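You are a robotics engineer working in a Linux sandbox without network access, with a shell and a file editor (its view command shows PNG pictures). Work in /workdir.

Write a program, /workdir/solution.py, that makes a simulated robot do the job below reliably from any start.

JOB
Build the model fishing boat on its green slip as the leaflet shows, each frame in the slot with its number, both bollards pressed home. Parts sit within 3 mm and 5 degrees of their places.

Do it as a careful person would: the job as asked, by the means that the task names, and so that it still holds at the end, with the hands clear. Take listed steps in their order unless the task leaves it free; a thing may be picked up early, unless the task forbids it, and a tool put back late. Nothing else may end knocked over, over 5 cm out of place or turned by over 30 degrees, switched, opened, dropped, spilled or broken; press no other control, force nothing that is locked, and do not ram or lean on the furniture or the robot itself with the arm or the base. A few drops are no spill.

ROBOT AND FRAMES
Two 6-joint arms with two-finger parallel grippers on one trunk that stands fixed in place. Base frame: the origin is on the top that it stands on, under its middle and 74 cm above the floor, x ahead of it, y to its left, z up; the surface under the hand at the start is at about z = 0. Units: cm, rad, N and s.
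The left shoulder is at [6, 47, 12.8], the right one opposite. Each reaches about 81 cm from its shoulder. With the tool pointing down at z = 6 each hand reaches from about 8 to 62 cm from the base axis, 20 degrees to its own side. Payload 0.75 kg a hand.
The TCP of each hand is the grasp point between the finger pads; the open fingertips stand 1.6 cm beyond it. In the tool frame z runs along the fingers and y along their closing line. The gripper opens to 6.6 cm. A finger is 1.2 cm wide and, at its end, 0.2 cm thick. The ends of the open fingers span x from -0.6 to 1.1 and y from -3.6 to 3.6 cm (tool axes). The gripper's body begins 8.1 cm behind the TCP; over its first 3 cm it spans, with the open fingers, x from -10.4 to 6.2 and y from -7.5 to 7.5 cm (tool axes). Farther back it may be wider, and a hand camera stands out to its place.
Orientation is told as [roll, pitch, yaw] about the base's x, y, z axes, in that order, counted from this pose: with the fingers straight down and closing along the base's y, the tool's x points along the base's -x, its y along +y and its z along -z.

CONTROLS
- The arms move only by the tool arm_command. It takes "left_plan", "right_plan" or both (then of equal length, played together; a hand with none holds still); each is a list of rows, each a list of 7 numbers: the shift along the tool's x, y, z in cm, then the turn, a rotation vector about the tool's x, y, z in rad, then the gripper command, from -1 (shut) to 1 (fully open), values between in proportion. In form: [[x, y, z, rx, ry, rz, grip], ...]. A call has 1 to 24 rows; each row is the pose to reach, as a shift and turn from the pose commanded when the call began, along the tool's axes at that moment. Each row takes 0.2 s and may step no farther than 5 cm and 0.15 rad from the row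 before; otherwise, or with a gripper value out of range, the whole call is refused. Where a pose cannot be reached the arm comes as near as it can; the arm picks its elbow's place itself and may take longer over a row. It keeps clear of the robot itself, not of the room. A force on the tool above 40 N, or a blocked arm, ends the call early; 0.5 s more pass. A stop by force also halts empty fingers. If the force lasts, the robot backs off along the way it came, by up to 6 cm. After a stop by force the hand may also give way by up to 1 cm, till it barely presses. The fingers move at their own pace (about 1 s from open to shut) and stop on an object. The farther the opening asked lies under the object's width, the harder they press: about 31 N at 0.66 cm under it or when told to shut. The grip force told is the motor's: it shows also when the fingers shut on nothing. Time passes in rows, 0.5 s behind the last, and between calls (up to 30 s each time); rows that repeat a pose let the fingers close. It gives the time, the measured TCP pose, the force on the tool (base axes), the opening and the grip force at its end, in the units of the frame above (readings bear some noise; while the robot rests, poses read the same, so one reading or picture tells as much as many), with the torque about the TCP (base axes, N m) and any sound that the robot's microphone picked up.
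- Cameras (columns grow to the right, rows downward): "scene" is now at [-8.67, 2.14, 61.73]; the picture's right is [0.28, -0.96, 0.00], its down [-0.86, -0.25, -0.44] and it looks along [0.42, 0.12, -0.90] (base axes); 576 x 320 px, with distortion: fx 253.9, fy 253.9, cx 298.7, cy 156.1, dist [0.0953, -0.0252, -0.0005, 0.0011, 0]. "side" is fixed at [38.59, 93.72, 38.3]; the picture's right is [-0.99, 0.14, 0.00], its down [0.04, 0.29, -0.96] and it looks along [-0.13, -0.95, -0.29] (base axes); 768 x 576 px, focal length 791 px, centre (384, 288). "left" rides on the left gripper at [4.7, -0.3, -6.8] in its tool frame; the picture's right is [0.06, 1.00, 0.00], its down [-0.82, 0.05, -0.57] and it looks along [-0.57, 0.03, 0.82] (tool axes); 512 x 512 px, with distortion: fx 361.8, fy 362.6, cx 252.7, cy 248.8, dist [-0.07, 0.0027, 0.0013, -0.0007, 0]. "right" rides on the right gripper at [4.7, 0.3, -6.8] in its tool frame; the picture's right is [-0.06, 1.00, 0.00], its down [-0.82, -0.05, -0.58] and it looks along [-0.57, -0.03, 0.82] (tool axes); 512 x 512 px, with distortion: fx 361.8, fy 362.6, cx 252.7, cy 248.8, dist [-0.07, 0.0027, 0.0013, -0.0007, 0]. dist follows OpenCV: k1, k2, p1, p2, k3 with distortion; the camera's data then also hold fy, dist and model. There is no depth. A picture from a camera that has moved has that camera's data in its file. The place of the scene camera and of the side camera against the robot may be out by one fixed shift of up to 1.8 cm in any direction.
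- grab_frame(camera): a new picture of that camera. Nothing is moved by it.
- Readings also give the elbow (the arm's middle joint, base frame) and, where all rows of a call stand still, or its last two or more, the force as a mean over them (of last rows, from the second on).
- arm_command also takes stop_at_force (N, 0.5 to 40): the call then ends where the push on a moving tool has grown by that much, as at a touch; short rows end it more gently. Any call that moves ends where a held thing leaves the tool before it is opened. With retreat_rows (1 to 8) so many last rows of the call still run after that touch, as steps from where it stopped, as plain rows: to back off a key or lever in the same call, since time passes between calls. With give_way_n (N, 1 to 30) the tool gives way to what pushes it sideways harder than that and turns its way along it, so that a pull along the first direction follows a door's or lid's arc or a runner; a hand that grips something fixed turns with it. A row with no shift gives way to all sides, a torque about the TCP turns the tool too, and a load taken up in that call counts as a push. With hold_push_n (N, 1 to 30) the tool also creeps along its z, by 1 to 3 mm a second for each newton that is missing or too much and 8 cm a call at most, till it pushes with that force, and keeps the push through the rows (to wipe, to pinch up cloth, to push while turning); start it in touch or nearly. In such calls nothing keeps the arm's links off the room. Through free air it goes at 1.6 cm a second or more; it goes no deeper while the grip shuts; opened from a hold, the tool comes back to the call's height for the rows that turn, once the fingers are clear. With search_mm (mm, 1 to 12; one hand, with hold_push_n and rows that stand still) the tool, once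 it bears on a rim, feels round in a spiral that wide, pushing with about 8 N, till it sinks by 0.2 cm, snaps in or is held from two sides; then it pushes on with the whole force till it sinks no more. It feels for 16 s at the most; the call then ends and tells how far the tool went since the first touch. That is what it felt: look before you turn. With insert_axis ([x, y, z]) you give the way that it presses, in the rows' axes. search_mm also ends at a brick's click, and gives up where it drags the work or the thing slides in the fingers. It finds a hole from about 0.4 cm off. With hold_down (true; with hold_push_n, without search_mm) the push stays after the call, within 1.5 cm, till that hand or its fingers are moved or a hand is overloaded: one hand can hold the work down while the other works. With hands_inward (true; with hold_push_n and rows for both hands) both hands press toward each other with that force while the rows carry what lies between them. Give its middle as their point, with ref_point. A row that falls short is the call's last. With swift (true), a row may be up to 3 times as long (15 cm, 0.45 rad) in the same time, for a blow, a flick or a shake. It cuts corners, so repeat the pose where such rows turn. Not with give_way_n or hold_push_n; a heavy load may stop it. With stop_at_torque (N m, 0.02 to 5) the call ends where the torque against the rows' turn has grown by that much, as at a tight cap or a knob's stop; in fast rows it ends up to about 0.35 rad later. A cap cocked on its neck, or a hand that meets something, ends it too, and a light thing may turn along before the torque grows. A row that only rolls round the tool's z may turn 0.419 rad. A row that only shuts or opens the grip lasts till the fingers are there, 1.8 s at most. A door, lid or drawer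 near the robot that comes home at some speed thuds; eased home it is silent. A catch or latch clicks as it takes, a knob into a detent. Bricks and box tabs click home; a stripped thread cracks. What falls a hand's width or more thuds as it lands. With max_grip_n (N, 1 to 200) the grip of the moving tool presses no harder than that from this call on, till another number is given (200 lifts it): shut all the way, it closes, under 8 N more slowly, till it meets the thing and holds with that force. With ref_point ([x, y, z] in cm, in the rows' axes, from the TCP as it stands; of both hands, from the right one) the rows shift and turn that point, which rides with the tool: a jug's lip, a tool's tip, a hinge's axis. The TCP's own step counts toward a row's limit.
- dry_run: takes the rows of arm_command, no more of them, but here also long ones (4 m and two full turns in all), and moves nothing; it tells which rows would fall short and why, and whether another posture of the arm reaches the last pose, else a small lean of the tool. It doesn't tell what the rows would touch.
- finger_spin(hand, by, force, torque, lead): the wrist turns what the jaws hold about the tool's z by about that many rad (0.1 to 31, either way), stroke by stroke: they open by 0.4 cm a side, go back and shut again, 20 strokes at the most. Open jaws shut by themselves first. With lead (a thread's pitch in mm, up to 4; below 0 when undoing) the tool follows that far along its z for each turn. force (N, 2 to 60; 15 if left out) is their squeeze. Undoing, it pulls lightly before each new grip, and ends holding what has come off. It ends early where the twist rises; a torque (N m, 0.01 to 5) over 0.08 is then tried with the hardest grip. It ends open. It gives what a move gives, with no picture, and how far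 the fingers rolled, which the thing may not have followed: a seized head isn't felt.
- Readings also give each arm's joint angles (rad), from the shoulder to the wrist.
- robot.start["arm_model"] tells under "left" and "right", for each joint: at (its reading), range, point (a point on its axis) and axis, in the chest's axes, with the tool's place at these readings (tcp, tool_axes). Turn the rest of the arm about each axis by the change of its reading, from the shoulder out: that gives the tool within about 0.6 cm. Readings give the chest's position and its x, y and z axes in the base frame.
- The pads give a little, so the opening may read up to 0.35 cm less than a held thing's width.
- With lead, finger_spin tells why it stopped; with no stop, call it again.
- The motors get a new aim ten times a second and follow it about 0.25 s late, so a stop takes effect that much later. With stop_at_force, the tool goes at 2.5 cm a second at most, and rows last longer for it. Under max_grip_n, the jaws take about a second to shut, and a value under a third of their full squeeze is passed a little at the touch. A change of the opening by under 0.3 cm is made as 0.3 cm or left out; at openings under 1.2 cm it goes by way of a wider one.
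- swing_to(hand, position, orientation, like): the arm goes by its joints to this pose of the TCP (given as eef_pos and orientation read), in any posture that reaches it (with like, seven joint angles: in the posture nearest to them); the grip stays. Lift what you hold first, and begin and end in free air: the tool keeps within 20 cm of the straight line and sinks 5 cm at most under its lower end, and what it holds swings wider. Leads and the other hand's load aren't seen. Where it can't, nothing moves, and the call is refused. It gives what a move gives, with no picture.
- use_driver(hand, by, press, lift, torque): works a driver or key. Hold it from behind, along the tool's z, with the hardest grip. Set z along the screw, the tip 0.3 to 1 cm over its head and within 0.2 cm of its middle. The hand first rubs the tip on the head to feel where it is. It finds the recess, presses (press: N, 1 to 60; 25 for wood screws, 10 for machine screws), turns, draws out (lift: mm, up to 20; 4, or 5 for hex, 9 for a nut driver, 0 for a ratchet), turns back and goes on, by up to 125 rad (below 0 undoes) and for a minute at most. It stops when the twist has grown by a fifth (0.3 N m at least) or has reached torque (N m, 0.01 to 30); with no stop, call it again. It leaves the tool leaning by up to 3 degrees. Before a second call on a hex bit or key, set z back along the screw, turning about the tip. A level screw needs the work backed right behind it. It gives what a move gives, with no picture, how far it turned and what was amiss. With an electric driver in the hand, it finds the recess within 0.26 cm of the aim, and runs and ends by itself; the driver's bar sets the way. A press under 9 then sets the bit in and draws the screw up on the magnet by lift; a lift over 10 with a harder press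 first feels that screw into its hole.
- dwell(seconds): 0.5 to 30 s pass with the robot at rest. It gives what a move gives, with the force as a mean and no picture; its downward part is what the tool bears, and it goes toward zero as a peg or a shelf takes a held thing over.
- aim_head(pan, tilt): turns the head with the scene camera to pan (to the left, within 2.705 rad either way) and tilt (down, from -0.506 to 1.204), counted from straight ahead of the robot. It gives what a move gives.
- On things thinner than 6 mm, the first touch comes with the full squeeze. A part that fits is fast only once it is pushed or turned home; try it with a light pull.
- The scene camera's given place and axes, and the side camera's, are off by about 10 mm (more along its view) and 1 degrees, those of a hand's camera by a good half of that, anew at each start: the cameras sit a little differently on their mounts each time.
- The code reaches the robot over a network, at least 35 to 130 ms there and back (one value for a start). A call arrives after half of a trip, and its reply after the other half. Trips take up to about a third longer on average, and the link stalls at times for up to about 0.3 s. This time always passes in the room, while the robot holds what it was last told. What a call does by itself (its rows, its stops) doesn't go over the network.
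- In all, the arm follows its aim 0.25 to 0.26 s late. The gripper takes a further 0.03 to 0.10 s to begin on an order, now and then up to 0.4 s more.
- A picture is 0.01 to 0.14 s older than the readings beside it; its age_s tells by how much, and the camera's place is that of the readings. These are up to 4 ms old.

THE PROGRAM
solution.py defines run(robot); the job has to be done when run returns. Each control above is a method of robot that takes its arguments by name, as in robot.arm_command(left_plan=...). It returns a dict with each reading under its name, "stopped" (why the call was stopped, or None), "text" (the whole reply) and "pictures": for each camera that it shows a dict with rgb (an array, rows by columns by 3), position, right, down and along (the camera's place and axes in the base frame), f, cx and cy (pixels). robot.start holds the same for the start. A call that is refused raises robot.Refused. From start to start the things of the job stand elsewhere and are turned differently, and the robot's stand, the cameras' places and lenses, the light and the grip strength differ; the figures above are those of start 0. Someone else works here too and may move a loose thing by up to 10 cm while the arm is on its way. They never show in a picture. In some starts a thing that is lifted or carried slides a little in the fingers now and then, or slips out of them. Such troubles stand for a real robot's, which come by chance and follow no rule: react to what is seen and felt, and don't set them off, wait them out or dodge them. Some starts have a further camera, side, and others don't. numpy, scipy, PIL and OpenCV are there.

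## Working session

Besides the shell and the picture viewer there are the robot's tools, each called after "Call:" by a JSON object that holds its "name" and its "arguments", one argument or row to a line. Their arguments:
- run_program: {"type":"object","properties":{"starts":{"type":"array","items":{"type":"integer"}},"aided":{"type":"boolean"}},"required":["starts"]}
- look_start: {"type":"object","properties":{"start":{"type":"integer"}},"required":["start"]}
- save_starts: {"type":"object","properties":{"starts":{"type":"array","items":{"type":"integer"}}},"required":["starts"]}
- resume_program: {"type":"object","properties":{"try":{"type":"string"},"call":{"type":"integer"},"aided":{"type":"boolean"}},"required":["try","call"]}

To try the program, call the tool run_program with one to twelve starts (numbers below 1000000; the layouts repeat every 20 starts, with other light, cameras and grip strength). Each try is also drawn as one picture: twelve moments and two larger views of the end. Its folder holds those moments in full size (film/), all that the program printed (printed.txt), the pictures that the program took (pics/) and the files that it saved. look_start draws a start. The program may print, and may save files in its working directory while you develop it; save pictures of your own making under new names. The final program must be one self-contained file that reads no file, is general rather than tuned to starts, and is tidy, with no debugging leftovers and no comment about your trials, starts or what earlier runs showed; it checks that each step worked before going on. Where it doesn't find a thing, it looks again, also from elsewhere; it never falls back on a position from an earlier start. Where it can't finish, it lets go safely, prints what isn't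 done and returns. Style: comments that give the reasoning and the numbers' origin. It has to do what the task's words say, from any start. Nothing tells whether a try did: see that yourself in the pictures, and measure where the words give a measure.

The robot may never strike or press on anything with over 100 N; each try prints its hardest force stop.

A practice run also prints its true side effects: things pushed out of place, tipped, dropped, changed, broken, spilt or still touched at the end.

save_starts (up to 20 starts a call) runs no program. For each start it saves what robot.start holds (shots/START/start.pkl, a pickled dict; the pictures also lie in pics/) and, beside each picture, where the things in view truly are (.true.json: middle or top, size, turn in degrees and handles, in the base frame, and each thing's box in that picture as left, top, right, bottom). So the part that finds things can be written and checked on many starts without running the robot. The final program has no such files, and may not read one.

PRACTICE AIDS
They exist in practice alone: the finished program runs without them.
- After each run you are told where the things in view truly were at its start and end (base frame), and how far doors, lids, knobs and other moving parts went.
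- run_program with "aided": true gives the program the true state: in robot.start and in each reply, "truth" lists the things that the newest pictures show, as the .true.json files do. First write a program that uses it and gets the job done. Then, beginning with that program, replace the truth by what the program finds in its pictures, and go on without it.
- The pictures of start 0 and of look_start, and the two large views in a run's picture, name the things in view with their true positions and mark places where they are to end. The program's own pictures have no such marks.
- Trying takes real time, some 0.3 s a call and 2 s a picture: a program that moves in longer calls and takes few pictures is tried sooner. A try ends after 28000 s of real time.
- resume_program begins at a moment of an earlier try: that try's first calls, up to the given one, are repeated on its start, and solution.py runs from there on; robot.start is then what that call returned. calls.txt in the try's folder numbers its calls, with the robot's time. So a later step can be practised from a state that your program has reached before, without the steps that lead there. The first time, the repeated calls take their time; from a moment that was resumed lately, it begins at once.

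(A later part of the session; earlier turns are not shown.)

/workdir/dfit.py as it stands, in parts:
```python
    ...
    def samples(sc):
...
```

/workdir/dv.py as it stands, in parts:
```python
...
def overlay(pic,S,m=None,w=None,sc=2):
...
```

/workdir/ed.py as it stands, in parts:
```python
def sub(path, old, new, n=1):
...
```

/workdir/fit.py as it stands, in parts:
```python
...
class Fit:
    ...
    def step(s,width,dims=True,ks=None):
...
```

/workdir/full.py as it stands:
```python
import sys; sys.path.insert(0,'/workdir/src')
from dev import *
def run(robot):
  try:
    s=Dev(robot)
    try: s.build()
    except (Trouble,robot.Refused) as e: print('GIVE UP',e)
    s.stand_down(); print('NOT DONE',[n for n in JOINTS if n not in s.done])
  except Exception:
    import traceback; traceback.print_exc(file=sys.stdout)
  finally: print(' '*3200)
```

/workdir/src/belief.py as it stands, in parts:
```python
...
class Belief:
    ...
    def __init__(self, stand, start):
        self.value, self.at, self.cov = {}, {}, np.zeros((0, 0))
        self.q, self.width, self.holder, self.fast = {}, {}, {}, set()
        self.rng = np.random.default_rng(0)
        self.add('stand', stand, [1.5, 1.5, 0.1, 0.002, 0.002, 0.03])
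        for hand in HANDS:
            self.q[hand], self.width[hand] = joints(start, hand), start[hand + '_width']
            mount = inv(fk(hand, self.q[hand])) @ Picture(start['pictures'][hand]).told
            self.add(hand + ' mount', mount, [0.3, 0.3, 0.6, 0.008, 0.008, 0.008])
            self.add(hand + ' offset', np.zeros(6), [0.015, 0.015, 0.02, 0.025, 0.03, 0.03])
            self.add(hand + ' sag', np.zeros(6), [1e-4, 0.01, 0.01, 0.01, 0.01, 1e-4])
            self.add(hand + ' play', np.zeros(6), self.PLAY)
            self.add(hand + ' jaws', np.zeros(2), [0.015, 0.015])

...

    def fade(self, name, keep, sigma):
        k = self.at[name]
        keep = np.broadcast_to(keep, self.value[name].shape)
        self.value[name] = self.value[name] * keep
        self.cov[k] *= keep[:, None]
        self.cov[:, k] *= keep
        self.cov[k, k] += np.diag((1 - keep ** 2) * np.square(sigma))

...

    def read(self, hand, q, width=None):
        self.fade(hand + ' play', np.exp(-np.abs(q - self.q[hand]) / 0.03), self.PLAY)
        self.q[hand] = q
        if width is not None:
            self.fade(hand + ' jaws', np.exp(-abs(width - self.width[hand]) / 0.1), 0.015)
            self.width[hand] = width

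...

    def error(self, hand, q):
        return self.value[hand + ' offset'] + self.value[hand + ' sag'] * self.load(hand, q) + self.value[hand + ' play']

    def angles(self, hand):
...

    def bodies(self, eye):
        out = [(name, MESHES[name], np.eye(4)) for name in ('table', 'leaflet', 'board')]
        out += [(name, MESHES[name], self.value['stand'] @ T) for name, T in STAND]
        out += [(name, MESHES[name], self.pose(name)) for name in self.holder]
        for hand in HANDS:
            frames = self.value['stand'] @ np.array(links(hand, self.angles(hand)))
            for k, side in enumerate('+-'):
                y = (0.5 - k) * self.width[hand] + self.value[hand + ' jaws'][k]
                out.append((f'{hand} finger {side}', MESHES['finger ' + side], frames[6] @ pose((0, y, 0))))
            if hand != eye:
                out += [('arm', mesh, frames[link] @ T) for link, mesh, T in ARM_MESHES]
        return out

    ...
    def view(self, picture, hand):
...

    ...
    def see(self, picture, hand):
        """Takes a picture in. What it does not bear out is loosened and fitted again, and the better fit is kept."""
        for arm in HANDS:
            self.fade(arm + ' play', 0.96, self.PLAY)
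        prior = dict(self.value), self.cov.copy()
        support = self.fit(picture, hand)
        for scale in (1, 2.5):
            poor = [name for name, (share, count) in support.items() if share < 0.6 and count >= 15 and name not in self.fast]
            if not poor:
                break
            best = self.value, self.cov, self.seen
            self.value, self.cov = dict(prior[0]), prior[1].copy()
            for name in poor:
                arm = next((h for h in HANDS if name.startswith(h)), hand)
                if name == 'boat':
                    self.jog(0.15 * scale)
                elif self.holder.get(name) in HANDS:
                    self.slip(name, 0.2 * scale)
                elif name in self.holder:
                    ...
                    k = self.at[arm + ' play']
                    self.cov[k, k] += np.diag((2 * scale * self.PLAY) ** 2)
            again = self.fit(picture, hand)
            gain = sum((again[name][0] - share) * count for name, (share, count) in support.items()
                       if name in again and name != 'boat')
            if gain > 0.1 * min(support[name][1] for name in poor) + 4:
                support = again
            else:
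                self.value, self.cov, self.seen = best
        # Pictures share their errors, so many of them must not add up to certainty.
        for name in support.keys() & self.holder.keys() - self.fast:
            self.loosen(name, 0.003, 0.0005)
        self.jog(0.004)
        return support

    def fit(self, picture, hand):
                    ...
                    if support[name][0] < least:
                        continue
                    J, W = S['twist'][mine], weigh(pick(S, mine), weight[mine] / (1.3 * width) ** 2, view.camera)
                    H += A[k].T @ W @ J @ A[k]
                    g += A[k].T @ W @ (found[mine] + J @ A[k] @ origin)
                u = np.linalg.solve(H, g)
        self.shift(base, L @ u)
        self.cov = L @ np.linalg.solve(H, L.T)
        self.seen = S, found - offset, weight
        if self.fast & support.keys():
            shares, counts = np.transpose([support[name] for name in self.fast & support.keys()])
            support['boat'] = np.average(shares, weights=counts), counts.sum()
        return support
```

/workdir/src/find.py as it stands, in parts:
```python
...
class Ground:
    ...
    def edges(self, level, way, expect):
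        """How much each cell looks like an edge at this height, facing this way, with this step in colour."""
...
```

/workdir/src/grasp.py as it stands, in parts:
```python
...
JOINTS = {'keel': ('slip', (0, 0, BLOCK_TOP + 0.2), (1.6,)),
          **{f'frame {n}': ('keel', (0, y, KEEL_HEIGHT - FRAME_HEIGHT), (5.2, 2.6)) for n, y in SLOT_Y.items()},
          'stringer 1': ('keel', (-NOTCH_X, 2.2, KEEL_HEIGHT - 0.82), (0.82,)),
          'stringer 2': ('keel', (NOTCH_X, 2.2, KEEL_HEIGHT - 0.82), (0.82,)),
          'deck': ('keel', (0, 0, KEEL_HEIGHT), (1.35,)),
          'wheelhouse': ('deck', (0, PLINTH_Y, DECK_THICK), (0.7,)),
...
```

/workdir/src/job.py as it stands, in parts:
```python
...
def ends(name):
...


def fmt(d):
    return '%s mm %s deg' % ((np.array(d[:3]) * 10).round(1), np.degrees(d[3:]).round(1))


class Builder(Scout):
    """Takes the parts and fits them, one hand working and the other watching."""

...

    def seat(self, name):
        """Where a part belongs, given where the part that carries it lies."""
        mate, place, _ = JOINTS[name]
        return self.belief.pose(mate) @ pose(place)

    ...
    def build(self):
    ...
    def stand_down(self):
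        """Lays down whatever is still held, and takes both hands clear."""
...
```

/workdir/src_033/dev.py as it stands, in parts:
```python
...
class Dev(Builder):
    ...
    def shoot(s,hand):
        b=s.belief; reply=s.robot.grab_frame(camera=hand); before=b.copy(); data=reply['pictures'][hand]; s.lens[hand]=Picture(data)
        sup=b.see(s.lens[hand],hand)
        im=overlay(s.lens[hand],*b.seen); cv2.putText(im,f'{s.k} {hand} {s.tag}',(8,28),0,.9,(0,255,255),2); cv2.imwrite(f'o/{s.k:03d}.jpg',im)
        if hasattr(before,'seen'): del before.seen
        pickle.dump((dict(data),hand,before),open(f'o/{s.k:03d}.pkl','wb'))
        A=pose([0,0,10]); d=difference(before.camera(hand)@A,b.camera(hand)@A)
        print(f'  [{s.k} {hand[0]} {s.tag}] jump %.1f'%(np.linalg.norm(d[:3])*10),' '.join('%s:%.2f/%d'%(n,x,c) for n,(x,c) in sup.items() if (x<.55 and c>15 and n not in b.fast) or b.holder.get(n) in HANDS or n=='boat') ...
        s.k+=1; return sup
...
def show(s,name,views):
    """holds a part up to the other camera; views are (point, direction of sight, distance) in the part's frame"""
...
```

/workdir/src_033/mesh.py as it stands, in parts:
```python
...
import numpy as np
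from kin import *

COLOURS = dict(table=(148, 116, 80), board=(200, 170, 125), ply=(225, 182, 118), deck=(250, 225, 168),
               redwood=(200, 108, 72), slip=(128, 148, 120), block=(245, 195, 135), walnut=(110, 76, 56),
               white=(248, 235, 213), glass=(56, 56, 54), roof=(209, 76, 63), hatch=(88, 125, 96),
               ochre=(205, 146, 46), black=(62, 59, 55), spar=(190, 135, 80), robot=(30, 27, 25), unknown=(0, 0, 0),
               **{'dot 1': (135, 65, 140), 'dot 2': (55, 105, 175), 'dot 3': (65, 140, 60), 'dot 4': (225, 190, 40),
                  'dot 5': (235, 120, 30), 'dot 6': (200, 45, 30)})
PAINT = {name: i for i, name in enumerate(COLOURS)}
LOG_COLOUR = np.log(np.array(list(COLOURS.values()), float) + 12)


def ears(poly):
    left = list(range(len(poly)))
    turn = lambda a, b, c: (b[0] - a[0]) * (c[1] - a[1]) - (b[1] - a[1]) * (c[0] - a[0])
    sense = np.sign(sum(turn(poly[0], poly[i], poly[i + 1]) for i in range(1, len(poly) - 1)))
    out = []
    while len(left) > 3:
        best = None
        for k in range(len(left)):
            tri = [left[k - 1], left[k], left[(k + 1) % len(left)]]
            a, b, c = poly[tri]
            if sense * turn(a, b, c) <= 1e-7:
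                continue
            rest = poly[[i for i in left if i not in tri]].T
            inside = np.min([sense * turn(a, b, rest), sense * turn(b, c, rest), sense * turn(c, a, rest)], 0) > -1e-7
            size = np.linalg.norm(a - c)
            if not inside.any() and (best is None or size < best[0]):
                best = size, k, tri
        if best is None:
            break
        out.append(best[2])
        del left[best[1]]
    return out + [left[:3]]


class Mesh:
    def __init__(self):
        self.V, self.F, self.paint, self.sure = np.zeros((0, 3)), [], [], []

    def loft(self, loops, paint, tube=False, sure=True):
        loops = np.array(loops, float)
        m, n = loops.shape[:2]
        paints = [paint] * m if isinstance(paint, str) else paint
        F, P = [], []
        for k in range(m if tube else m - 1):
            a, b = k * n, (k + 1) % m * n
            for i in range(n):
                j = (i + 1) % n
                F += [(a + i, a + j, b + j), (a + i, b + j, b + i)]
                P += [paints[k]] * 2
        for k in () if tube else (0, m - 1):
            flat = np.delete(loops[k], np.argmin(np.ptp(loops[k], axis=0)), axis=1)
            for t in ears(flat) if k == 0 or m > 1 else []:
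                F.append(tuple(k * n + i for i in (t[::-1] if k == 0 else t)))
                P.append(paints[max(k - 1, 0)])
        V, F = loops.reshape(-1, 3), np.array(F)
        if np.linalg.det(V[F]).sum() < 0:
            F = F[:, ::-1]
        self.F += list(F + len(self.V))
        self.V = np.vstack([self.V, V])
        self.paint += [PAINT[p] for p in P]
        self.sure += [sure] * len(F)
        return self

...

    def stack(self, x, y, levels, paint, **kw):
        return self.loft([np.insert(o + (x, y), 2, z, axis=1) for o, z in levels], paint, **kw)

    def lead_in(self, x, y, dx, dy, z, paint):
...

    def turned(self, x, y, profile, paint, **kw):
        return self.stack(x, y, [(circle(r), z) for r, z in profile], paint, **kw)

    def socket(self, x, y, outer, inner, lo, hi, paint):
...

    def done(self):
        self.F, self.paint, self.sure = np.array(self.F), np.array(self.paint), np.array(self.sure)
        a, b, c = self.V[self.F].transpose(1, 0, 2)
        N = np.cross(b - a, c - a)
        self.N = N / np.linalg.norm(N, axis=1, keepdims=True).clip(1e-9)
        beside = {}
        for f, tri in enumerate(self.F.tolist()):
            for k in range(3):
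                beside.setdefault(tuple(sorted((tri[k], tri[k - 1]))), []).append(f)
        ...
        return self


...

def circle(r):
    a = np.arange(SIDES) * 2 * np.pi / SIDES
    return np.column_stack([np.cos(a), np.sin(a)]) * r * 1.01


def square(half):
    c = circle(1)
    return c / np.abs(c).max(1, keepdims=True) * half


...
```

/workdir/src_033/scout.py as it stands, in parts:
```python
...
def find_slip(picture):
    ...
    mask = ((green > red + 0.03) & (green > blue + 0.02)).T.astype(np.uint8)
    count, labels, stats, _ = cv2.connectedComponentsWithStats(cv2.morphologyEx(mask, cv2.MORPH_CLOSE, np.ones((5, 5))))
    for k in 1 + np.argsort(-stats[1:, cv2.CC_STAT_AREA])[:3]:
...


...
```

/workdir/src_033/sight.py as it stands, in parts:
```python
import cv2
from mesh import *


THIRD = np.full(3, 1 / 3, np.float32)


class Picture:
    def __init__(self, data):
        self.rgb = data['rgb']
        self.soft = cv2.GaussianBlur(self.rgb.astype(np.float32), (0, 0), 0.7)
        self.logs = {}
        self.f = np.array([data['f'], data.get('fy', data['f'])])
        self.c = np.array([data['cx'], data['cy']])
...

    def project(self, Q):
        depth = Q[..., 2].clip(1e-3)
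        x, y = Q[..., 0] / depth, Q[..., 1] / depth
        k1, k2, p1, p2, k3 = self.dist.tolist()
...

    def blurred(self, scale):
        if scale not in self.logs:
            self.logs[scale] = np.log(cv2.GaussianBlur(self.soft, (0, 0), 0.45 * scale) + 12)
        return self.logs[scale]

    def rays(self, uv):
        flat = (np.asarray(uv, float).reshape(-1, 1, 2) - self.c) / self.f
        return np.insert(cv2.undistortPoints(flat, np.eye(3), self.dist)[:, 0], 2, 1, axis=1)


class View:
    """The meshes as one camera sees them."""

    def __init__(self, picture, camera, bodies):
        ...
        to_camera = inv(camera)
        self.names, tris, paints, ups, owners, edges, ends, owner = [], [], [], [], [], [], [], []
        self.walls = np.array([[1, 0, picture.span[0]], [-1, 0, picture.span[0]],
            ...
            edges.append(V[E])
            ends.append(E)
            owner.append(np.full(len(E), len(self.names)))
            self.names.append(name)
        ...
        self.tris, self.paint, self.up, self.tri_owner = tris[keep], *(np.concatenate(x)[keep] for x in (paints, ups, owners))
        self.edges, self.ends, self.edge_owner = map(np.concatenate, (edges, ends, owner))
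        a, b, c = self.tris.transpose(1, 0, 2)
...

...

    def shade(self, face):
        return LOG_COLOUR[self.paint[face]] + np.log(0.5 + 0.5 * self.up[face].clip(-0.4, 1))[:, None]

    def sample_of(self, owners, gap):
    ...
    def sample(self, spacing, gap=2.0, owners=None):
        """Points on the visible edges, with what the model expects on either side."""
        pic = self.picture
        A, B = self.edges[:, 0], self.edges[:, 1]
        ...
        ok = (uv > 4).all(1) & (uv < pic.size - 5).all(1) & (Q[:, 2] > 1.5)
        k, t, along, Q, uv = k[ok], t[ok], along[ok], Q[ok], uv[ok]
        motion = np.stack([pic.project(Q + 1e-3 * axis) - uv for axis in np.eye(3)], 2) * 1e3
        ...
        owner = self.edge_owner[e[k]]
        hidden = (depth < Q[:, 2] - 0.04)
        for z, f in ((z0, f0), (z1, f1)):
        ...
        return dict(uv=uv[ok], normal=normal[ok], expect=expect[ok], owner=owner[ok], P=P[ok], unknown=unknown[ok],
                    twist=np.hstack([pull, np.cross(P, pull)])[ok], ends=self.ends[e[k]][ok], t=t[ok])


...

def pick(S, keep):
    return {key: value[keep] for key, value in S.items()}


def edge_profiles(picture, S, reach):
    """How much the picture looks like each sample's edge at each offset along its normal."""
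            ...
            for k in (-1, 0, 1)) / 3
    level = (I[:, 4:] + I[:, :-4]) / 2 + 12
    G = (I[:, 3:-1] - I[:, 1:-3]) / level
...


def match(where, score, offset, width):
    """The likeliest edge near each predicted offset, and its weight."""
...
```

```bash
cd /workdir && cat src/room.py src/grasp.py
```

```text
from scipy.spatial import cKDTree
from find import *

# ---- Keeping clear ----
# The things in the room are clouds of points, the moving arm and its load are balls.

FINE, COARSE = 0.25, 0.9
LEVER = np.array([45, 45, 35, 15, 20, 10])           # about how far (cm) a radian of each joint moves the hand

# The arms stay within these bounds in x and y: 3 cm short of the two walls that the table stands against, short of
# the things on the next bench, and not far behind the robot.
NEAREST, FARTHEST = np.array([-48, -66]), np.array([48, 74])
LEAFLET = Mesh().prism([(27.3, 0), (43, 29), (50, 0)], 1, -24, 24, 'unknown').done()       # at its nearest


def finger_balls():
    """Balls (x, y, z, radius) that fill the finger on the tool's +y side, with the gripper shut."""
    corners = MESHES['finger +'].V[:-8].reshape(-1, 4, 3)[::-1]
    balls, z = [], 1.5
    while z > -7:
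        back, front, inner, outer = (np.interp(z, corners[:, 0, 2], corners[:, k, axis])
                                     for k, axis in ((0, 0), (1, 0), (0, 1), (2, 1)))
        r = max((outer - inner) / 2, 0.1)
        balls += [(x, (inner + outer) / 2, z, 1.1 * r) for x in np.linspace(back + 0.8 * r, front - 0.8 * r, 4)]
        z -= max(1.4 * r, 0.3)
    return np.array(balls)


def arm_balls():
    """For each link, balls that fill its boxes, with 0.5 cm to spare because those are known only roughly."""
    balls = {}
    for link, middle, size, pitch in ARM_BOXES[:-1]:
        count = np.round(np.array(size) / min(size)).astype(int)
        cells = (np.indices(count).reshape(3, -1).T + 0.5) / count - 0.5
        centres = apply(pose(middle, rot(EY * pitch)), cells * size)
        balls.setdefault(link, []).append(np.insert(centres, 3, 0.43 * np.linalg.norm(size / count) + 0.5, axis=1))
    return {link: np.concatenate(rows) for link, rows in balls.items()}


FINGER_BALLS, ARM_BALLS = finger_balls(), arm_balls()


def jaw_balls(opening):
    one = FINGER_BALLS + (0, opening / 2, 0, 0)
    return np.vstack([one, one * (1, -1, 1, 1)])


def gap(tree, centres, radii, cap):
    """The least gap, up to cap, between each of many sets of balls and a cloud, the table or the room's bounds."""
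    d = tree.query(centres, eps=0.05, distance_upper_bound=cap + radii.max())[0]
    inside = np.minimum(centres[..., :2] - NEAREST, FARTHEST - centres[..., :2]).min(-1)
    return (np.minimum(np.minimum(d, inside), centres[..., 2]) - radii).min(-1).clip(max=cap)


def between(a, b, step=1.0):
    """Joint angles from a to b, so close that the hand moves about one step (cm) from each to the next."""
    return np.linspace(a, b, int(np.linalg.norm((b - a) * LEVER) / step) + 2)


class Room:
    """What one arm has to keep clear of: the board, the given parts, the robot's stand and perhaps the other arm."""

    def __init__(self, belief, hand, parts, partner=()):
        """parts are pairs of a name and a pose, partner pairs of the other arm's joint angles and its opening."""
        self.hand, self.stand, self.rng = hand, belief.value['stand'], belief.rng
        small = [(MESHES['board'], np.eye(4))] + [(MESHES[name], T) for name, T in parts]
        large = [(LEAFLET, np.eye(4))] + [(MESHES[name], self.stand @ T) for name, T in STAND]
        for q, opening in partner:
            frames = self.stand @ np.array(links(other(hand), q))
            small += [(MESHES['finger ' + side], frames[6] @ pose((0, y * opening, 0))) for side, y in zip('+-', (0.5, -0.5))]
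            large += [(mesh, frames[link] @ T) for link, mesh, T in ARM_MESHES]
        self.fine, self.coarse = (
            cKDTree(np.concatenate([apply(T, cloud(mesh, spacing)) for mesh, T in small]
                                   + [apply(T, cloud(mesh, COARSE)) for mesh, T in large]), 32, False, False, False)
            for spacing in (FINE, COARSE))

    def clearance(self, q, opening, load=None, cap=0.8):
        """How far (cm, up to cap) the arm is from everything at each row of joint angles.

        load is a held part's name and its pose in the tool's frame."""
        frames = [self.stand @ T for T in links(self.hand, q)]
        centres = [apply(frames[link], balls[:, :3]) for link, balls in ARM_BALLS.items()]
        radii = [balls[:, 3] for balls in ARM_BALLS.values()]
        least = gap(self.coarse, np.concatenate(centres, -2), np.concatenate(radii), cap)
        # A wrist that is bent far brings the hand's body against the forearm, which is 3.5 cm in radius.
        outer = ARM_BALLS[6][np.hypot(*ARM_BALLS[6].T[:2]) > 5]
        body = apply(inv(frames[3]) @ frames[6], outer[:, :3])
        body[..., 2] = body[..., 2].clip(0)
        least = np.minimum(least, 3 * (np.linalg.norm(body, axis=-1) - outer[:, 3] - 3.5).min(-1))
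        balls = jaw_balls(opening)
        if load:
            balls = np.vstack([balls, np.insert(apply(load[1], cloud(MESHES[load[0]], COARSE)), 3, 0.2, axis=1)])
        todo = least > 0
        tree = self.fine if cap < 1 else self.coarse
        least[todo] = np.minimum(least[todo], gap(tree, apply(frames[6][todo], balls[:, :3]), balls[:, 3], cap))
        return least

    def route(self, a, b, opening, load=None, margin=2.0):
        """Corners of a way from a to b in joint space, or None. Two trees grow from the ends till they meet.

        The moving arm trails and sags by about 1 cm, hence the margin; near a tight end it may be less."""
        ends = np.array([a, b])
        tight, least_slack = self.clearance(ends, opening, load, margin) - 0.3, min(slack(ends).min(), 0.05) - 0.01

        def free(p, q):
            """The points of the straight way from p toward q, up to the first that is too close."""
            way = between(p, q)
            need = (tight + 0.1 * np.linalg.norm((way[:, None] - ends) * LEVER, axis=2)).min(1).clip(max=margin - 0.01)
            bad = np.flatnonzero((self.clearance(way, opening, load, margin) < need) | (slack(way) < least_slack))
            return (way[:max(bad[0] - 1, 1)], False) if len(bad) else (way, True)

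        if free(a, b)[1]:
            return [a, b]
        trees = [[[a]], [[b]]]
        for attempt in range(150):
            mine, theirs = trees[attempt % 2], trees[1 - attempt % 2]
            # Most obstacles are passed by going up and drawing the arm in, so the trees grow that way at first.
            T = fk(self.hand, ends[attempt % 2] + (ends[1 - attempt % 2] - ends[attempt % 2]) * self.rng.random() ** 4
                   * (attempt > 3))
            T[2, 3] += self.rng.uniform(4, 9 + attempt / 3)
            goal = ik(self.hand, T) + self.rng.standard_normal(6) * min(attempt / 100, 0.6)
            goal = goal.clip(LOWEST + 0.05, HIGHEST - 0.05)
            for tree in (mine, theirs):
                branch = min(tree, key=lambda way: np.linalg.norm((way[-1] - goal) * LEVER))
                way, through = free(branch[-1], goal)
                goal = way[-1]
                tree.append(branch + [goal])
            if through:
                corners = trees[0][-1] + trees[1][-1][-2::-1]
                for pull in (1, 0.5, 1, 0.5, 0.25):
                    for k in range(len(corners) - 2, 0, -1):
                        q = corners[k] + pull * ((corners[k - 1] + corners[k + 1]) / 2 - corners[k])
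                        if free(corners[k - 1], q)[1] and free(q, corners[k + 1])[1]:
                            corners[k:k + 1] = [q] * (pull < 1)
                return corners
        return None
from scipy.spatial.distance import cdist
from arm import *

# ---- Where the parts go, and how they can be held ----

FRAMES = [f'frame {n}' for n in SLOT_Y]
DECK_TOP = (0, 0, DECK_THICK)
# Each part in the leaflet's order: what it sits on, its place there, and at what heights above that it has to slip in.
# A frame's own slot goes over the keel first, and halfway down it enters the keel's slot.
JOINTS = {'keel': ('slip', (0, 0, BLOCK_TOP + 0.2), (1.6,)),
          **{f'frame {n}': ('keel', (0, y, KEEL_HEIGHT - FRAME_HEIGHT), (5.2, 2.6)) for n, y in SLOT_Y.items()},
          'stringer 1': ('keel', (-NOTCH_X, 2.2, KEEL_HEIGHT - 0.82), (0.82,)),
          'stringer 2': ('keel', (NOTCH_X, 2.2, KEEL_HEIGHT - 0.82), (0.82,)),
          'deck': ('keel', (0, 0, KEEL_HEIGHT), (1.35,)),
          'wheelhouse': ('deck', (0, PLINTH_Y, DECK_THICK), (0.7,)),
          'hatch': ('deck', (0, COAMING_Y, 0.9), (0.8,)),
          'funnel': ('deck', (0, PEG_Y, DECK_THICK), (1.3,)),
          'roof': ('wheelhouse', (0, 0, 3.4), (0.8,)),
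          **{f'bollard {n}': ('deck', (0, y, 0.51), (0.69,)) for n, y in enumerate(PAD_Y, 1)},
          **{name: ('deck', (0, y, DECK_THICK), (1.4,)) for name, y in SOCKET_Y.items()}}
AROUND = np.arange(24) * np.pi / 12


def turns(name):
    """The turns about its upright that leave a part the same."""
    angles = AROUND if is_round(name) else (0,) if name in ('keel', 'deck') else (0, np.pi)
    return np.array([pose(R=rot(EZ * angle)) for angle in angles])


def pinches(name):
    """Where a part can be pinched: the point, the closing line, the width, how far the tips go past it, a cost.

    The costly ones are for a part that lies flat, upside down or hemmed in."""
    if name == 'keel':
        return [((0, y, 3.9), EX, 0.5, 0, abs(y) / 4) for y in (-4.4, 0, 4.4)] + [((0, 0, 2.8), EZ, 5.9, 0, 3)]
    if kind(name) == 'frame':
        return [((x, 0, 3.8), EY, 0.5, 0, 0) for x in (-1.4, 1.4)] + [((x, 0, 2.6), EZ, 5.2, 0, 3) for x in (-0.65, 0.65)]
    if kind(name) == 'stringer':
        return [((0, y, 0.3), EX, 0.8, 0, abs(y) / 4) for y in (-2.2, 0, 2.2)]
    if name == 'deck':
        return [((0, COAMING_Y, 1.0), EY, 4.39, 0, 0), ((0, COAMING_Y, 1.0), EX, 3.99, 0, 2)]
    if name == 'wheelhouse':
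        return [((0, 0, 2.6), EX, 4.8, 0, 0), ((0, 0, 2.1), EY, 6.0, -0.6, 3)]
    if name == 'roof':
        return [((0, 0, 1.0), EX, 5.4, 0.4, 0), ((0, 0, 0.5), EX, 4.12, 0, 3)]
    if name == 'hatch':
        return [((0, 0, 1.0), EX, 4.4, 0.4, 0), ((0, 0, 1.0), EY, 4.8, 0.4, 0), ((0, 0, 0.5), EX, 3.12, 0, 3)]
    ways = {'funnel': [(3.0, 1.95, 0.6, 0.2), (3.8, 1.95, 0.6, 0), (4.8, 1.95, 0.6, 0.2), (1.2, 1.95, 0.6, 2)],
            'bollard': [(1.9, 1.34, 0.38, 0), (1.9, 1.34, 0.25, 0.7), (1.2, 1.06, 0.3, 2)],
            'mast': [(3.5, 0.78, 0.7, 0.4), (5.2, 0.78, 0.7, 0), (7.2, 0.7, 0.7, 0.6), (4.5, 0.78, 0.1, 2)]}[kind(name)]
    return ([((0, 0, height), rot(EZ * angle) @ EX, *way) for height, *way in ways for angle in AROUND[:12]]
            + [((0, 0, 1.1), EZ, 2.19, 0.25, 3)] * (kind(name) == 'bollard'))


BACK = pose((0, 0, -3.0))           # the fingers come in along their length from this far
SPARE = 1.2                         # and are open this much wider than the part
LENS = (4.7, 0, -6.8)               # the hand's camera in the tool's frame


@lru_cache(maxsize=None)
def grasps(name):
    """All ways to hold a part: the tool's poses in its frame, the widths and the costs."""
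    rows = []
    tree = cKDTree(cloud(MESHES[name], FINE))
    for point, closing, width, depth, cost in pinches(name):
        across = np.cross(closing, EX) if abs(closing[2]) > 0.5 else -EZ
        R = [axes(rot(closing * angle) @ across, sense * closing) for angle in AROUND for sense in (1, -1)]
        G = np.array([pose(point + r @ (EZ * depth - TIP), r) for r in R])
        # A bollard lies so low that a leaning finger gets at it only with its lower corner.
        if kind(name) == 'bollard' and depth < 0.3:
            G = np.concatenate([G @ pose(EX * aside) for aside in (-0.25, 0.25)])
        balls = np.vstack([jaw_balls(width + 0.5), jaw_balls(width + 0.5) - (0, 0, 1.5, 0), ARM_BALLS[6]])
        clear = (tree.query(apply(G, balls[:, :3]), distance_upper_bound=4)[0] - balls[:, 3]).min(1) > 0
        # A mast that points at the lens fills the picture and shows nothing of how it leans.
        rows += [(g, width, cost + max(6 - tree.query(apply(g, LENS))[0], 0)) for g in G[clear]]
    return tuple(np.array(column) for column in zip(*rows))


def twins(name):
    """For each grasp of a round part, the first one that is the same but for a turn about the part's axis."""
    _, first, back = np.unique(grasps(name)[0][:, 2].round(2) + 0.0, axis=0, return_index=True, return_inverse=True)
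    return first[back]


def layable(name, wanted):
    """Which grasps can lay a part down so that it can then be taken by one of the wanted grasps."""
    R = (np.array([rest @ turn for rest in resting(name) for turn in turns(name)])[:, None] @ grasps(name)[0])[..., 2, :3]
    from_above = (R[..., 2] < -0.6) & (np.abs(R[..., 1]) < 0.3)
    return from_above[(from_above & wanted).any(1)].any(0)


def ease(belief, room, tools, widths, rise):
    """A cost for each of many poses in which the tool takes or leaves a part; infinite where it cannot.

    The open fingers must come in from behind, and the shut ones must be able to go up by rise."""
    hand = room.hand
    q = belief.solve(hand, np.stack([tools, tools @ BACK, pose(rise) @ tools, tools @ pose(BACK[:3, 3] / 2)], 1))
    free = slack(q - belief.value[hand + ' offset']).min(1)
    cost = np.full(len(tools), np.inf)
    sensible = (free > 0.04) & (np.ptp(q, axis=1).max(1) < 0.7) & (tools[:, 2, 2] < 0.3)
    for width in np.unique(widths):
        k = np.flatnonzero((widths == width) & sensible)
        if len(k):
            room_left = room.clearance(q[k], min(width + SPARE, WIDEST)).min(1)
            cost[k] = np.where(room_left > 0.1, 0.15 / room_left.clip(0.1) + 0.1 / free[k], np.inf)
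    return cost + 0.5 * np.arccos(-tools[:, 2, 2].clip(-1, 1)) ** 2


def hand_balls(opening):
    return np.vstack([jaw_balls(opening), ARM_BALLS[6], ARM_BALLS[4] - (0, 0, HAND, 0)])


def crowding(giver, width, takers, widths):
    """A cost for each of many second hands on a part that one hand holds; infinite where they come too close."""
    mine = hand_balls(width + SPARE)
    centres = apply(giver, mine[:, :3])
    apart = np.zeros(len(takers))
    for k, (G, other_width) in enumerate(zip(takers, widths)):
        theirs = hand_balls(other_width + SPARE)
        apart[k] = (cdist(centres, apply(G, theirs[:, :3])) - mine[:, 3:] - theirs[:, 3]).min()
    # The arms come from opposite sides, so the tools should make a wide angle.
    return np.where(apart > 0.8, 1 / apart.clip(0.8) + 2 * (takers[:, :3, 2] @ giver[:3, 2]).clip(0), np.inf)
```

```bash
cd /workdir && cat ed.py && cat dv.py && cat mock.py | head -60 && cat lg.py
```

```text
def sub(path, old, new, n=1):
    s=open(path).read(); assert s.count(old)>=1, (path, old[:60]); assert n==0 or s.count(old)==n, (path, old[:60], s.count(old)); open(path,'w').write(s.replace(old,new))
def cut(path, start, end, new):
    """replaces from start up to (not including) end"""
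    s=open(path).read(); assert s.count(start)==1,(path,start,s.count(start)); a=s.index(start); b=s.index(end,a+len(start)) if end else len(s); open(path,'w').write(s[:a]+new+s[b:])
import sys,pickle,cv2,time,json,os
sys.path.insert(0,'/workdir/src'); sys.path.insert(0,'/workdir')
import numpy as np
from mont import mont
np.set_printoptions(precision=3,suppress=True,linewidth=170)
def overlay(pic,S,m=None,w=None,sc=2):
    im=cv2.resize(np.ascontiguousarray(pic.rgb[...,::-1]),None,fx=sc,fy=sc,interpolation=cv2.INTER_CUBIC)
    for i,u in enumerate(S['uv']):
        p=(u+.5)*sc-.5; t=S['normal'][i][::-1]*(1,-1)*sc*.7
        c=(255,255,0) if w is None else ((0,255,0) if w[i]>.25 else (0,0,255))
        cv2.line(im,tuple(((p-t)*16).astype(int)),tuple(((p+t)*16).astype(int)),c,1,cv2.LINE_AA,4)
    return np.ascontiguousarray(im[::-1,::-1])
"""runs solution.py against a kinematic stand-in, to catch slips in the code and test the planning"""
import os,sys; os.environ['OMP_NUM_THREADS']='1'; os.environ['OPENBLAS_NUM_THREADS']='1'
from dv import *
import dev
from dev import *
class Mock:
    class Refused(Exception): pass
    def __init__(s,k):
        s.start=pickle.load(open(f'/workdir/shots/{k}/start.pkl','rb')); s.T={h:fk(h,joints(s.start,h)) for h in HANDS}; s.w={h:6.6 for h in HANDS}; s.k=k; s.calls=0; s.rows=0
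    def reply(s):
        r=dict(s.start); s.calls+=1
        for h in HANDS:
            q=ik(h,s.T[h]); q=q-Arm.SAG*Belief.load(h,q); r[h+'_joint angles']=np.insert(q,2,0); r[h+'_width']=s.w[h]; r[h+'_eef_pos']=fk(h,q)[:3,3]
        return r
    def swing_to(s,hand,position,orientation,like): s.T[hand]=fk(hand,np.delete(like,2)); return s.reply()
    def arm_command(s,**kw):
        for h in HANDS:
            if h+'_plan' in kw:
                R=np.array(kw[h+'_plan']); assert len(R)<=24; P=np.array([np.eye(4)]+[nudge(r[:6]) for r in R]); D=inv(P[:-1])@P[1:]; s.rows+=len(R)
                assert np.linalg.norm(D[:,:3,3],axis=1).max()<5 and np.linalg.norm(rotvec(D),axis=1).max()<.15
                s.T[h]=s.T[h]@P[-1]; s.w[h]=(R[-1,6]+1)*3.3 if R[-1,6]>-1 else getattr(s,'expect',.4)
        return s.reply()
    def aim_head(s,**kw): return s.reply()
    def dwell(s,**kw): return s.reply()
    def grab_frame(s,camera): return s.start
def look(s,hand):
    b=s.belief; b.cov=b.foresee(s.lens[hand],hand,b.angles(hand)).cov; w,V=np.linalg.eigh((b.cov+b.cov.T)/2); b.cov=(V*w.clip(1e-14))@V.T; s.k+=1
    return {n:(1.,100) for n in list(b.holder)+['board','boat']+[f'{h} finger {x}' for h in HANDS for x in '+-']}
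Dev.shoot=look
_take=Dev.take
def take(s,hand,name,G,width):
    s.robot._r.expect=width-.1; return _take(s,hand,name,G,width)
Dev.take=take
_put=Dev.put
def put(s,hand,name,turn):
    _put(s,hand,name,turn); s.belief.value[name]=pose(JOINTS[name][1])@turn
Dev.put=put
NM={'white wheelhouse':'wheelhouse','wheelhouse roof':'roof','hatch cover':'hatch','boat funnel':'funnel'}
BOLL={0:((-2.6,-29.9),(-6.5,-27)),1:((-1,-30),(-9.4,-16.8)),2:((-6.3,-22.1),(-6.5,-25.6)),3:((-4.6,-43.8),(-6.6,-13.5)),4:((-4.3,-21.7),(-1.3,-30)),8:((-8.6,-26),(-8.7,-14.9)),11:((-5.3,-42.5),(-9.5,-21.5)),13:((-7.3,-14.6),(-7.2,-20.7)),18:((1.7,-35),(-2.5,-25.4)),19:((-3,-25.5),(-1.4,-32))}
def seek(s,names,near,spread):
    k=s.robot._r.k; things=json.load(open(f'/workdir/shots/{k}/pics/000_scene.true.json'))['things']; m=[t for t in things if t['name']=='tall mast'][0]['centre']; org=np.array([m[0]-2,m[1]+22.5,0]); rng=np.random.default_rng(k)
    for t in things:
        n=NM.get(t['name'])
        if n in names:
            R=rot(EZ*np.radians(t['yaw']+90))@rot(EX*np.radians(t['tilt'] if t['tilt']>45 else 0)); s.belief.place(n,pose(np.array(t['centre'])-org,R)@pose(-MESHES[n].centre),.05,.01)
    for i in (1,2):
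        if f'bollard {i}' in names:
            xy=BOLL[k][i-1] if k in BOLL else rng.uniform((-10,-42),(-7,-14)); s.belief.place(f'bollard {i}',pose((*xy,.9*(xy[0]>-5.5 and xy[1]>-42)),rot(EZ*rng.uniform(0,6.3)))@resting('bollard 1')[0],.05,.01)
Dev.seek=seek
_restore=Dev.restore.__func__
def restore(cls,robot,path):
    s=_restore(cls,robot,path)
    for h in HANDS: robot.T[h]=fk(h,s.arms[h].aim); robot.w[h]=s.belief.width[h]
    return s
Dev.restore=classmethod(restore)
if __name__=='__main__':
    os.makedirs('/tmp/m',exist_ok=True); import runpy; f=runpy.run_path('/workdir/solution.py')['run']; os.chdir('/tmp/m')
    for k in sys.argv[1:]:
        m=Mock(int(k)); t=time.time(); f(m); print('layout',k,'calls',m.calls,'rows',m.rows,'cpu %.0f'%(time.time()-t))
import sys,glob,re
for r in sorted(glob.glob(f'runs/{int(sys.argv[1]):03d}_start'+(sys.argv[2] if len(sys.argv)>2 else '*'))):
    print('==',r); out=[]
    for l in open(r+'/printed.txt'):
        l=l.rstrip()
        if not l.strip() or l[0]==' ' and 'picture dropped' not in l or re.match('width|at grasp|in hand|plan|seated|found|CHECK|RECOVER',l): continue
        m=re.match(r'DONE (.*) \[ ?([\d.]+) +([\d.]+) *\] cpu (\d+)',l)
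        out.append(f'{m[1]}✓{m[4]}' if m else '\n   '+l[:230]+'\n')
    print(' '.join(out).replace('\n \n','\n'))
```

```bash
cd /workdir && cat > e2.py <<'EOF'
from ed import *
m='src/mesh.py'
sub(m,"from kin import *\n\nCOLOURS =","from kin import *\n\n# ---- Shapes ----\n\n# Each paint as a hand's camera shows it on a level face in ordinary light (red, green, blue).\nCOLOURS =")
sub(m,"LOG_COLOUR = np.log(np.array(list(COLOURS.values()), float) + 12)","DARK = 12                        # added to colours before they are compared, so that the grain of black counts little\nLOG_COLOUR = np.log(np.array(list(COLOURS.values()), float) + DARK)")
sub(m,'''def ears(poly):
    left = list(range(len(poly)))
    turn = lambda a, b, c: (b[0] - a[0]) * (c[1] - a[1]) - (b[1] - a[1]) * (c[0] - a[0])
    sense = np.sign(sum(turn(poly[0], poly[i], poly[i + 1]) for i in range(1, len(poly) - 1)))
''','''def area(a, b, c):
    """Twice the signed area of a plane triangle."""
    return (b[0] - a[0]) * (c[1] - a[1]) - (b[1] - a[1]) * (c[0] - a[0])


def ears(poly):
    """Cuts a polygon into triangles, by clipping its shortest ear again and again."""
    left = list(range(len(poly)))
    sense = np.sign(sum(area(poly[0], poly[i], poly[i + 1]) for i in range(1, len(poly) - 1)))
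''')
sub(m,"sense * turn(","sense * area(",0)
sub(m,'''class Mesh:
    def __init__(self):
''','''class Mesh:
    """Painted triangles: corners V, faces F, normals N and edges E. Faces that are not sure only hide others."""

    def __init__(self):
''')
sub(m,'''tube=False, sure=True):
''','''tube=False, sure=True):
        """Adds the solid that spans these loops; its ends are capped, or joined to each other in a tube."""
''')
sub(m,'''    def stack(self, x, y, levels, paint, **kw):
''','''    def stack(self, x, y, levels, paint, **kw):
        """Adds an upright solid from pairs of an outline and its height."""
''')
sub(m,'''    def turned(self, x, y, profile, paint, **kw):
''','''    def turned(self, x, y, profile, paint, **kw):
        """Adds a round solid from pairs of a radius and its height."""
''')
sub(m,'''    def done(self):
''','''    def done(self):
        """Finds the edges that may show in a picture: two corners and two faces for each."""
''')
sub(m,'''def circle(r):
''','''def circle(r):
    """A polygon that is on average as wide as the circle."""
''')
sub(m,'''def square(half):
''','''def square(half):
    """A square with as many points as a circle, so that the two can be joined."""
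''')
s='src/sight.py'
sub(s,'''from mesh import *


THIRD = np.full(3, 1 / 3, np.float32)


class Picture:
''','''from mesh import *

# ---- Comparing shapes with pictures ----
# Colours are compared by their logarithms, so that a step across an edge is the same in any light.

THIRD = np.full(3, 1 / 3, np.float32)


class Picture:
    """A camera's picture with its lens, and the camera's pose as the robot tells it."""

''')
sub(s,'''    def project(self, Q):
''','''    def project(self, Q):
        """The pixels of points in the camera's frame, by OpenCV's lens model."""
''')
sub(s,'''    def blurred(self, scale):
''','''    def blurred(self, scale):
        """The log colours, blurred to about this many pixels."""
''')
sub(s,"0.45 * scale) + 12)","0.45 * scale) + DARK)")
sub(s,"I[:, :-4]) / 2 + 12","I[:, :-4]) / 2 + DARK")
sub(s,'''    def rays(self, uv):
''','''    def rays(self, uv):
        """The points at depth 1 that these pixels show."""
''')
sub(s,'''    """The meshes as one camera sees them."""
''','''    """Bodies (a name, a mesh and a pose each) as one camera sees them: the faces turned to it, and the edges."""
''')
sub(s,"self.names, tris, paints, ups, owners, edges, ends, owner = [], [], [], [], [], [], [], []","self.names, tris, paints, ups, owners, edges, owner = [], [], [], [], [], [], []")
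sub(s,"            ends.append(E)\n","")
sub(s,"self.edges, self.ends, self.edge_owner = map(np.concatenate, (edges, ends, owner))","self.edges, self.edge_owner = np.concatenate(edges), np.concatenate(owner)")
sub(s,'''    def shade(self, face):
''','''    def shade(self, face):
        """The log colours of faces; the light comes mostly from above."""
''')
sub(s,'''        """Points on the visible edges, with what the model expects on either side."""
''','''        """Points on the visible edges, about spacing pixels apart, as a table with one row for each.

        It tells the point (P), its pixel (uv), the edge's normal there, the step in colour to expect between gap
        pixels on either side, its body (owner), and how far the edge moves for a motion of that body (twist)."""
''')
sub(s,", ends=self.ends[e[k]][ok], t=t[ok])",")")
sub(s,"k, t, along, Q, uv = k[ok], t[ok], along[ok], Q[ok], uv[ok]","k, along, Q, uv = k[ok], along[ok], Q[ok], uv[ok]")
sub(s,"hidden = (depth < Q[:, 2] - 0.04)","hidden = depth < Q[:, 2] - 0.04")
sub(s,'''def pick(S, keep):
''','''def pick(S, keep):
    """Some rows of a table of samples."""
''')
b='src/belief.py'
sub(b,"best = self.value, self.cov, self.seen","best = self.value, self.cov")
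sub(b,"self.value, self.cov, self.seen = best","self.value, self.cov = best")
sub(b,"        self.seen = S, found - offset, weight\n","")
sub(b,'''    def fade(self, name, keep, sigma):
''','''    def fade(self, name, keep, sigma):
        """Forgets all but a share of what is known of a quantity that wanders by sigma about zero."""
''')
sub(b,'''    def read(self, hand, q, width=None):
''','''    def read(self, hand, q, width=None):
        """Takes in an arm's joint readings and its opening."""
''')
sub(b,'''    def error(self, hand, q):
''','''    def error(self, hand, q):
        """How far the true joint angles are from these readings."""
''')
sub(b,'''    def bodies(self, eye):
''','''    def bodies(self, eye):
        """All that this hand's camera may see."""
''')
sub(b,'''        self.value, self.at, self.cov = {}, {}, np.zeros((0, 0))
        self.q, self.width, self.holder, self.fast = {}, {}, {}, set()
''','''        self.value, self.at, self.cov = {}, {}, np.zeros((0, 0))       # at: a quantity's rows in the covariance
        self.q, self.width = {}, {}                                    # the readings of each arm
        self.holder, self.fast = {}, set()                             # what each part rides with; the seated ones
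''')
d='src/dev.py'
sub(d,"im=overlay(s.lens[hand],*b.seen);","S=b.view(s.lens[hand],hand).sample(4); fo,w=match(*edge_profiles(s.lens[hand],S,4),np.zeros(len(S['P'])),1.); im=overlay(s.lens[hand],S,fo,w/(1+fo**2));")
EOF
python e2.py && cat > build.py <<'EOF'
"""joins src/*.py into final.py"""
import re,ast
HEAD='''"""Builds the model fishing boat on its green slip, in the leaflet's order.

The arms' readings are several degrees off, and the joints of the kit leave about half a millimetre. So the program
keeps a shape of everything on the table and fits all of them, with the errors of both arms, to each picture of the
hand cameras. One hand holds a part while the other watches it against its seat. Every grasp, seat and press is
checked by the readings and by new pictures; after a mishap the part is found again and taken in another way.

Lengths are in cm and angles in rad. A pose is a 4 x 4 matrix.
"""
import copy
from contextlib import suppress
from functools import lru_cache

import cv2
import numpy as np
from scipy.linalg import block_diag
from scipy.spatial import cKDTree
from scipy.spatial.distance import cdist
from scipy.spatial.transform import Rotation as Rot
'''
out=[HEAD.rstrip('\n')]
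for name in 'kin mesh kit sight belief find room arm grasp scout job'.split():
    s=open(f'src/{name}.py').read()
    s=re.sub(r'^def fmt\(.*?\n\n\n','',s,flags=re.S|re.M)
    lines=[l for l in s.split('\n') if not re.match(r'(from \S+ import|import |debug = |\s*debug\()',l)]
    out.append('\n'.join(lines).strip('\n'))
s=out[0]+'\n\n'+'\n\n\n'.join(out[1:])+'\n'
assert 'debug' not in s and 'fmt' not in s
ast.parse(s); open('final.py','w').write(s)
print(len(s.split('\n')),'lines; longest',max(map(len,s.split('\n'))), 'over 120:',sum(len(l)>120 for l in s.split('\n')))
EOF
cat >> src/job.py <<'EOF'


def run(robot):
    builder = Builder(robot)
    try:
        builder.build()
    except MISHAPS as trouble:
        print(f'Cannot go on: {trouble}')
    builder.stand_down()
    left = [name for name in JOINTS if name not in builder.done]
    print('Not done: ' + ', '.join(left) if left else 'The boat is built.')
EOF
grep -n "Refused" src/*.py; python -m pyflakes --version; python -m pycodestyle --version
```

```text
src/dev.py:15:    def __init__(s,robot): s._r=robot; s.n=0; s.start=robot.start; s.Refused=robot.Refused
src/job.py:518:            except (Trouble, self.robot.Refused) as trouble:
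src/job.py:527:            except (Trouble, self.robot.Refused) as trouble:
src/job.py:529:                with suppress(Trouble, self.robot.Refused):
src/job.py:566:            with suppress(Trouble, self.robot.Refused):
src/job.py:571:            with suppress(Trouble, self.robot.Refused):
python3.13: No module named pyflakes
python3.13: No module named pycodestyle
```

```bash
cd /workdir && cat > e2.py <<'EOF'
from ed import *
j='src/job.py'
sub(j,"except (Trouble, self.robot.Refused) as trouble:\n                print(f'{name}: {trouble}')","except self.mishaps as trouble:\n                debug(*whence(trouble))\n                print(f'{name}: {trouble}')")
sub(j,"except (Trouble, self.robot.Refused) as trouble:\n                print(f'Looking","except self.mishaps as trouble:\n                debug(*whence(trouble))\n                print(f'Looking")
sub(j,"suppress(Trouble, self.robot.Refused)","suppress(*self.mishaps)",0)
sub(j,"except MISHAPS as","except builder.mishaps as")
sub(j,'''    def seat(self, name):
''','''    @property
    def mishaps(self):
        """What may end a step. A picture in which nothing can be made out may do so by a numerical error."""
        return Trouble, self.robot.Refused, ArithmeticError, LookupError, ValueError, cv2.error

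    def seat(self, name):
''')
sub(j,'''def fmt(d):
''','''def fmt(d):
    global whence
    def whence(e):
        import traceback
        return [] if isinstance(e, Trouble) else ['BUG', ''.join(traceback.format_exception(e))]
''')
sub(j,'''    global whence
    def whence(e):
        import traceback
        return [] if isinstance(e, Trouble) else ['BUG', ''.join(traceback.format_exception(e))]
''','')
sub(j,'''def fmt(d):
''','''def whence(e):
    import traceback
    return [] if isinstance(e, Trouble) else ['BUG', ''.join(traceback.format_exception(e))]


def fmt(d):
''')
sub('build.py',r"r'^def fmt\(.*?\n\n\n'",r"r'^def (fmt|whence)\(.*?\n\n\n'")
sub('full.py',"except (Trouble,robot.Refused) as e","except s.mishaps as e")
EOF
python e2.py && python build.py && python - <<'EOF'
import ast,re
s=open('/workdir/final.py').read()
for i,l in enumerate(s.split('\n')):
    if len(l)>125: print(i,len(l))
t=ast.parse(s)
names=[n.name for n in ast.walk(t) if isinstance(n,(ast.FunctionDef,ast.ClassDef))]+[x.id for n in t.body if isinstance(n,ast.Assign) for tg in n.targets for x in ast.walk(tg) if isinstance(x,ast.Name)]
print([n for n in names if len(re.findall(r'\b'+n+r'\b',s))<2])
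top=[n.name for n in t.body if isinstance(n,(ast.FunctionDef,ast.ClassDef))]; print([n for n in top if top.count(n)>1])
# unused locals
for f in ast.walk(t):
    if isinstance(f,ast.FunctionDef):
        st={n.id for n in ast.walk(f) if isinstance(n,ast.Name) and isinstance(n.ctx,ast.Store)}; ld={n.id for n in ast.walk(f) if isinstance(n,ast.Name) and isinstance(n.ctx,ast.Load)}
        if st-ld-{'_'}: print(f.name,st-ld)
import time; t=time.time(); exec(s,{'__name__':'x'}); print(time.time()-t)
EOF
cp full.py solution.py; timeout 420 python mock.py 1 2>&1 | grep -v "^ " | cut -c1-150 | head -50
```

```text
2548 lines; longest 139 over 120: 28
260 127
561 126
1002 126
1339 126
1920 130
1973 133
2190 139
2203 137
['run', 'FRAMES', 'DECK_TOP']
[]
find_slip {'_', 'count'}
1.5022079944610596
BEGUN 9 [-28.3   5.4]
CHECKPOINT found call 12
plan keel right 1.06 put 0.52 [0.  0.  3.9] [ 0.    0.5  -0.87] [-0.    0.87  0.5 ]
at grasp [0.8 0.5 0.8] mm [-0.1 -0.   0.1] deg
width 0.4 0.1
in hand [0.8 0.5 0.8] mm [-0.1 -0.   0.1] deg
seated keel [ 2.5 -0.4  0.6] mm [ 0.3 -0.2 -0.3] deg [0.011 0.016 0.032 0.003 0.002 0.001]
DONE keel [0. 0.] cpu 12
CHECKPOINT keel call 74
plan frame 1 left 4.84 put inf [1.4 0.  3.8] [-0.71  0.   -0.71] [ 0.71  0.   -0.71]
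at grasp [0.2 0.  0.7] mm [0.1 0.  0. ] deg
width 0.4 0.0
in hand [0.2 0.  0.7] mm [0.1 0.  0. ] deg
pass frame 1 4.11
at grasp [0.4 0.3 1. ] mm [0.  0.1 0.3] deg
width 0.4 0.1
in hand [0.4 0.3 1. ] mm [0.  0.1 0.3] deg
seated frame 1 [1.  1.5 1.4] mm [ 0.6 -0.1 -0.2] deg [0.023 0.018 0.034 0.006 0.009 0.006]
DONE frame 1 [0. 0.] cpu 17
CHECKPOINT frame1 call 140
plan frame 2 left 4.7 put inf [1.4 0.  3.8] [-0.71  0.   -0.71] [-0.71  0.    0.71]
at grasp [-1.6 -0.3  1.8] mm [-0.1  0.  -0.1] deg
width 0.4 0.0
in hand [-1.6 -0.3  1.8] mm [-0.1  0.  -0.1] deg
pass frame 2 4.09
at grasp [ 0.2  2.1 -0.5] mm [-0.3  0.   0.3] deg
width 0.4 0.1
in hand [ 0.2  2.1 -0.5] mm [-0.3  0.   0.3] deg
seated frame 2 [1.2 1.2 1.6] mm [ 0.6 -0.1 -0.2] deg [0.018 0.014 0.024 0.004 0.006 0.002]
DONE frame 2 [0. 0.] cpu 21
CHECKPOINT frame2 call 178
plan frame 3 left 1.37 put 0.73 [1.4 0.  3.8] [-0.71  0.   -0.71] [-0.71  0.    0.71]
at grasp [-0.1 -0.5  0.2] mm [ 0.1 -0.   0.1] deg
width 0.4 0.0
in hand [-0.1 -0.5  0.2] mm [ 0.1 -0.   0.1] deg
seated frame 3 [ -0.7  -1.8 -16.5] mm [-1.4 -0.2  0.1] deg [0.022 0.016 0.031 0.005 0.008 0.003]
DONE frame 3 [0. 0.] cpu 25
CHECKPOINT frame3 call 263
plan frame 4 left 0.84 put 0.49 [-1.4  0.   3.8] [ 0.26  0.   -0.97] [0.97 0.   0.26]
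at grasp [ 1.5  0.3 -1.3] mm [-0.1 -0.2 -0.5] deg
width 0.4 0.0
in hand [ 1.5  0.3 -1.3] mm [-0.1 -0.2 -0.5] deg
seated frame 4 [  1.2   0.7 -10.5] mm [ 0.9  0.  -0.1] deg [0.016 0.021 0.025 0.008 0.007 0.003]
DONE frame 4 [0. 0.] cpu 28
CHECKPOINT frame4 call 359
plan frame 5 left 0.76 put 0.42 [1.4 0.  3.8] [-0.26  0.   -0.97] [-0.97  0.    0.26]
at grasp [-0.8  1.   2.7] mm [-0.3 -0.1 -0.2] deg
width 0.4 0.0
in hand [-0.8  1.   2.7] mm [-0.3 -0.1 -0.2] deg
seated frame 5 [ -0.4  -1.2 -14.7] mm [-1.2 -0.5 -0. ] deg [0.017 0.019 0.023 0.007 0.007 0.003]
```

```bash
cd /workdir && python - <<'EOF'
from ed import *
sub('src/grasp.py',"FRAMES = [f'frame {n}' for n in SLOT_Y]\nDECK_TOP = (0, 0, DECK_THICK)\n","")
sub('src/scout.py',"count, labels, stats, _ = cv2","_, labels, stats, _ = cv2")
EOF
grep -n "FRAMES\|DECK_TOP" src/*.py *.py | head -5; python build.py; rm -rf runs/029* runs/030* runs/031* runs/032* runs/033_start10{5,6,8,9} runs/033_start110; du -sh runs; cp full.py solution.py; python -c "
import sys; sys.path.insert(0,'src'); import dev"; free -m
```

```text
final.py:1576:FRAMES = [f'frame {n}' for n in SLOT_Y]
final.py:1577:DECK_TOP = (0, 0, DECK_THICK)
2546 lines; longest 139 over 120: 28
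4.8G	runs
               total        used        free      shared  buff/cache   available
Mem:            3984         414        3171          13         651        3570
Swap:              0           0           0
```

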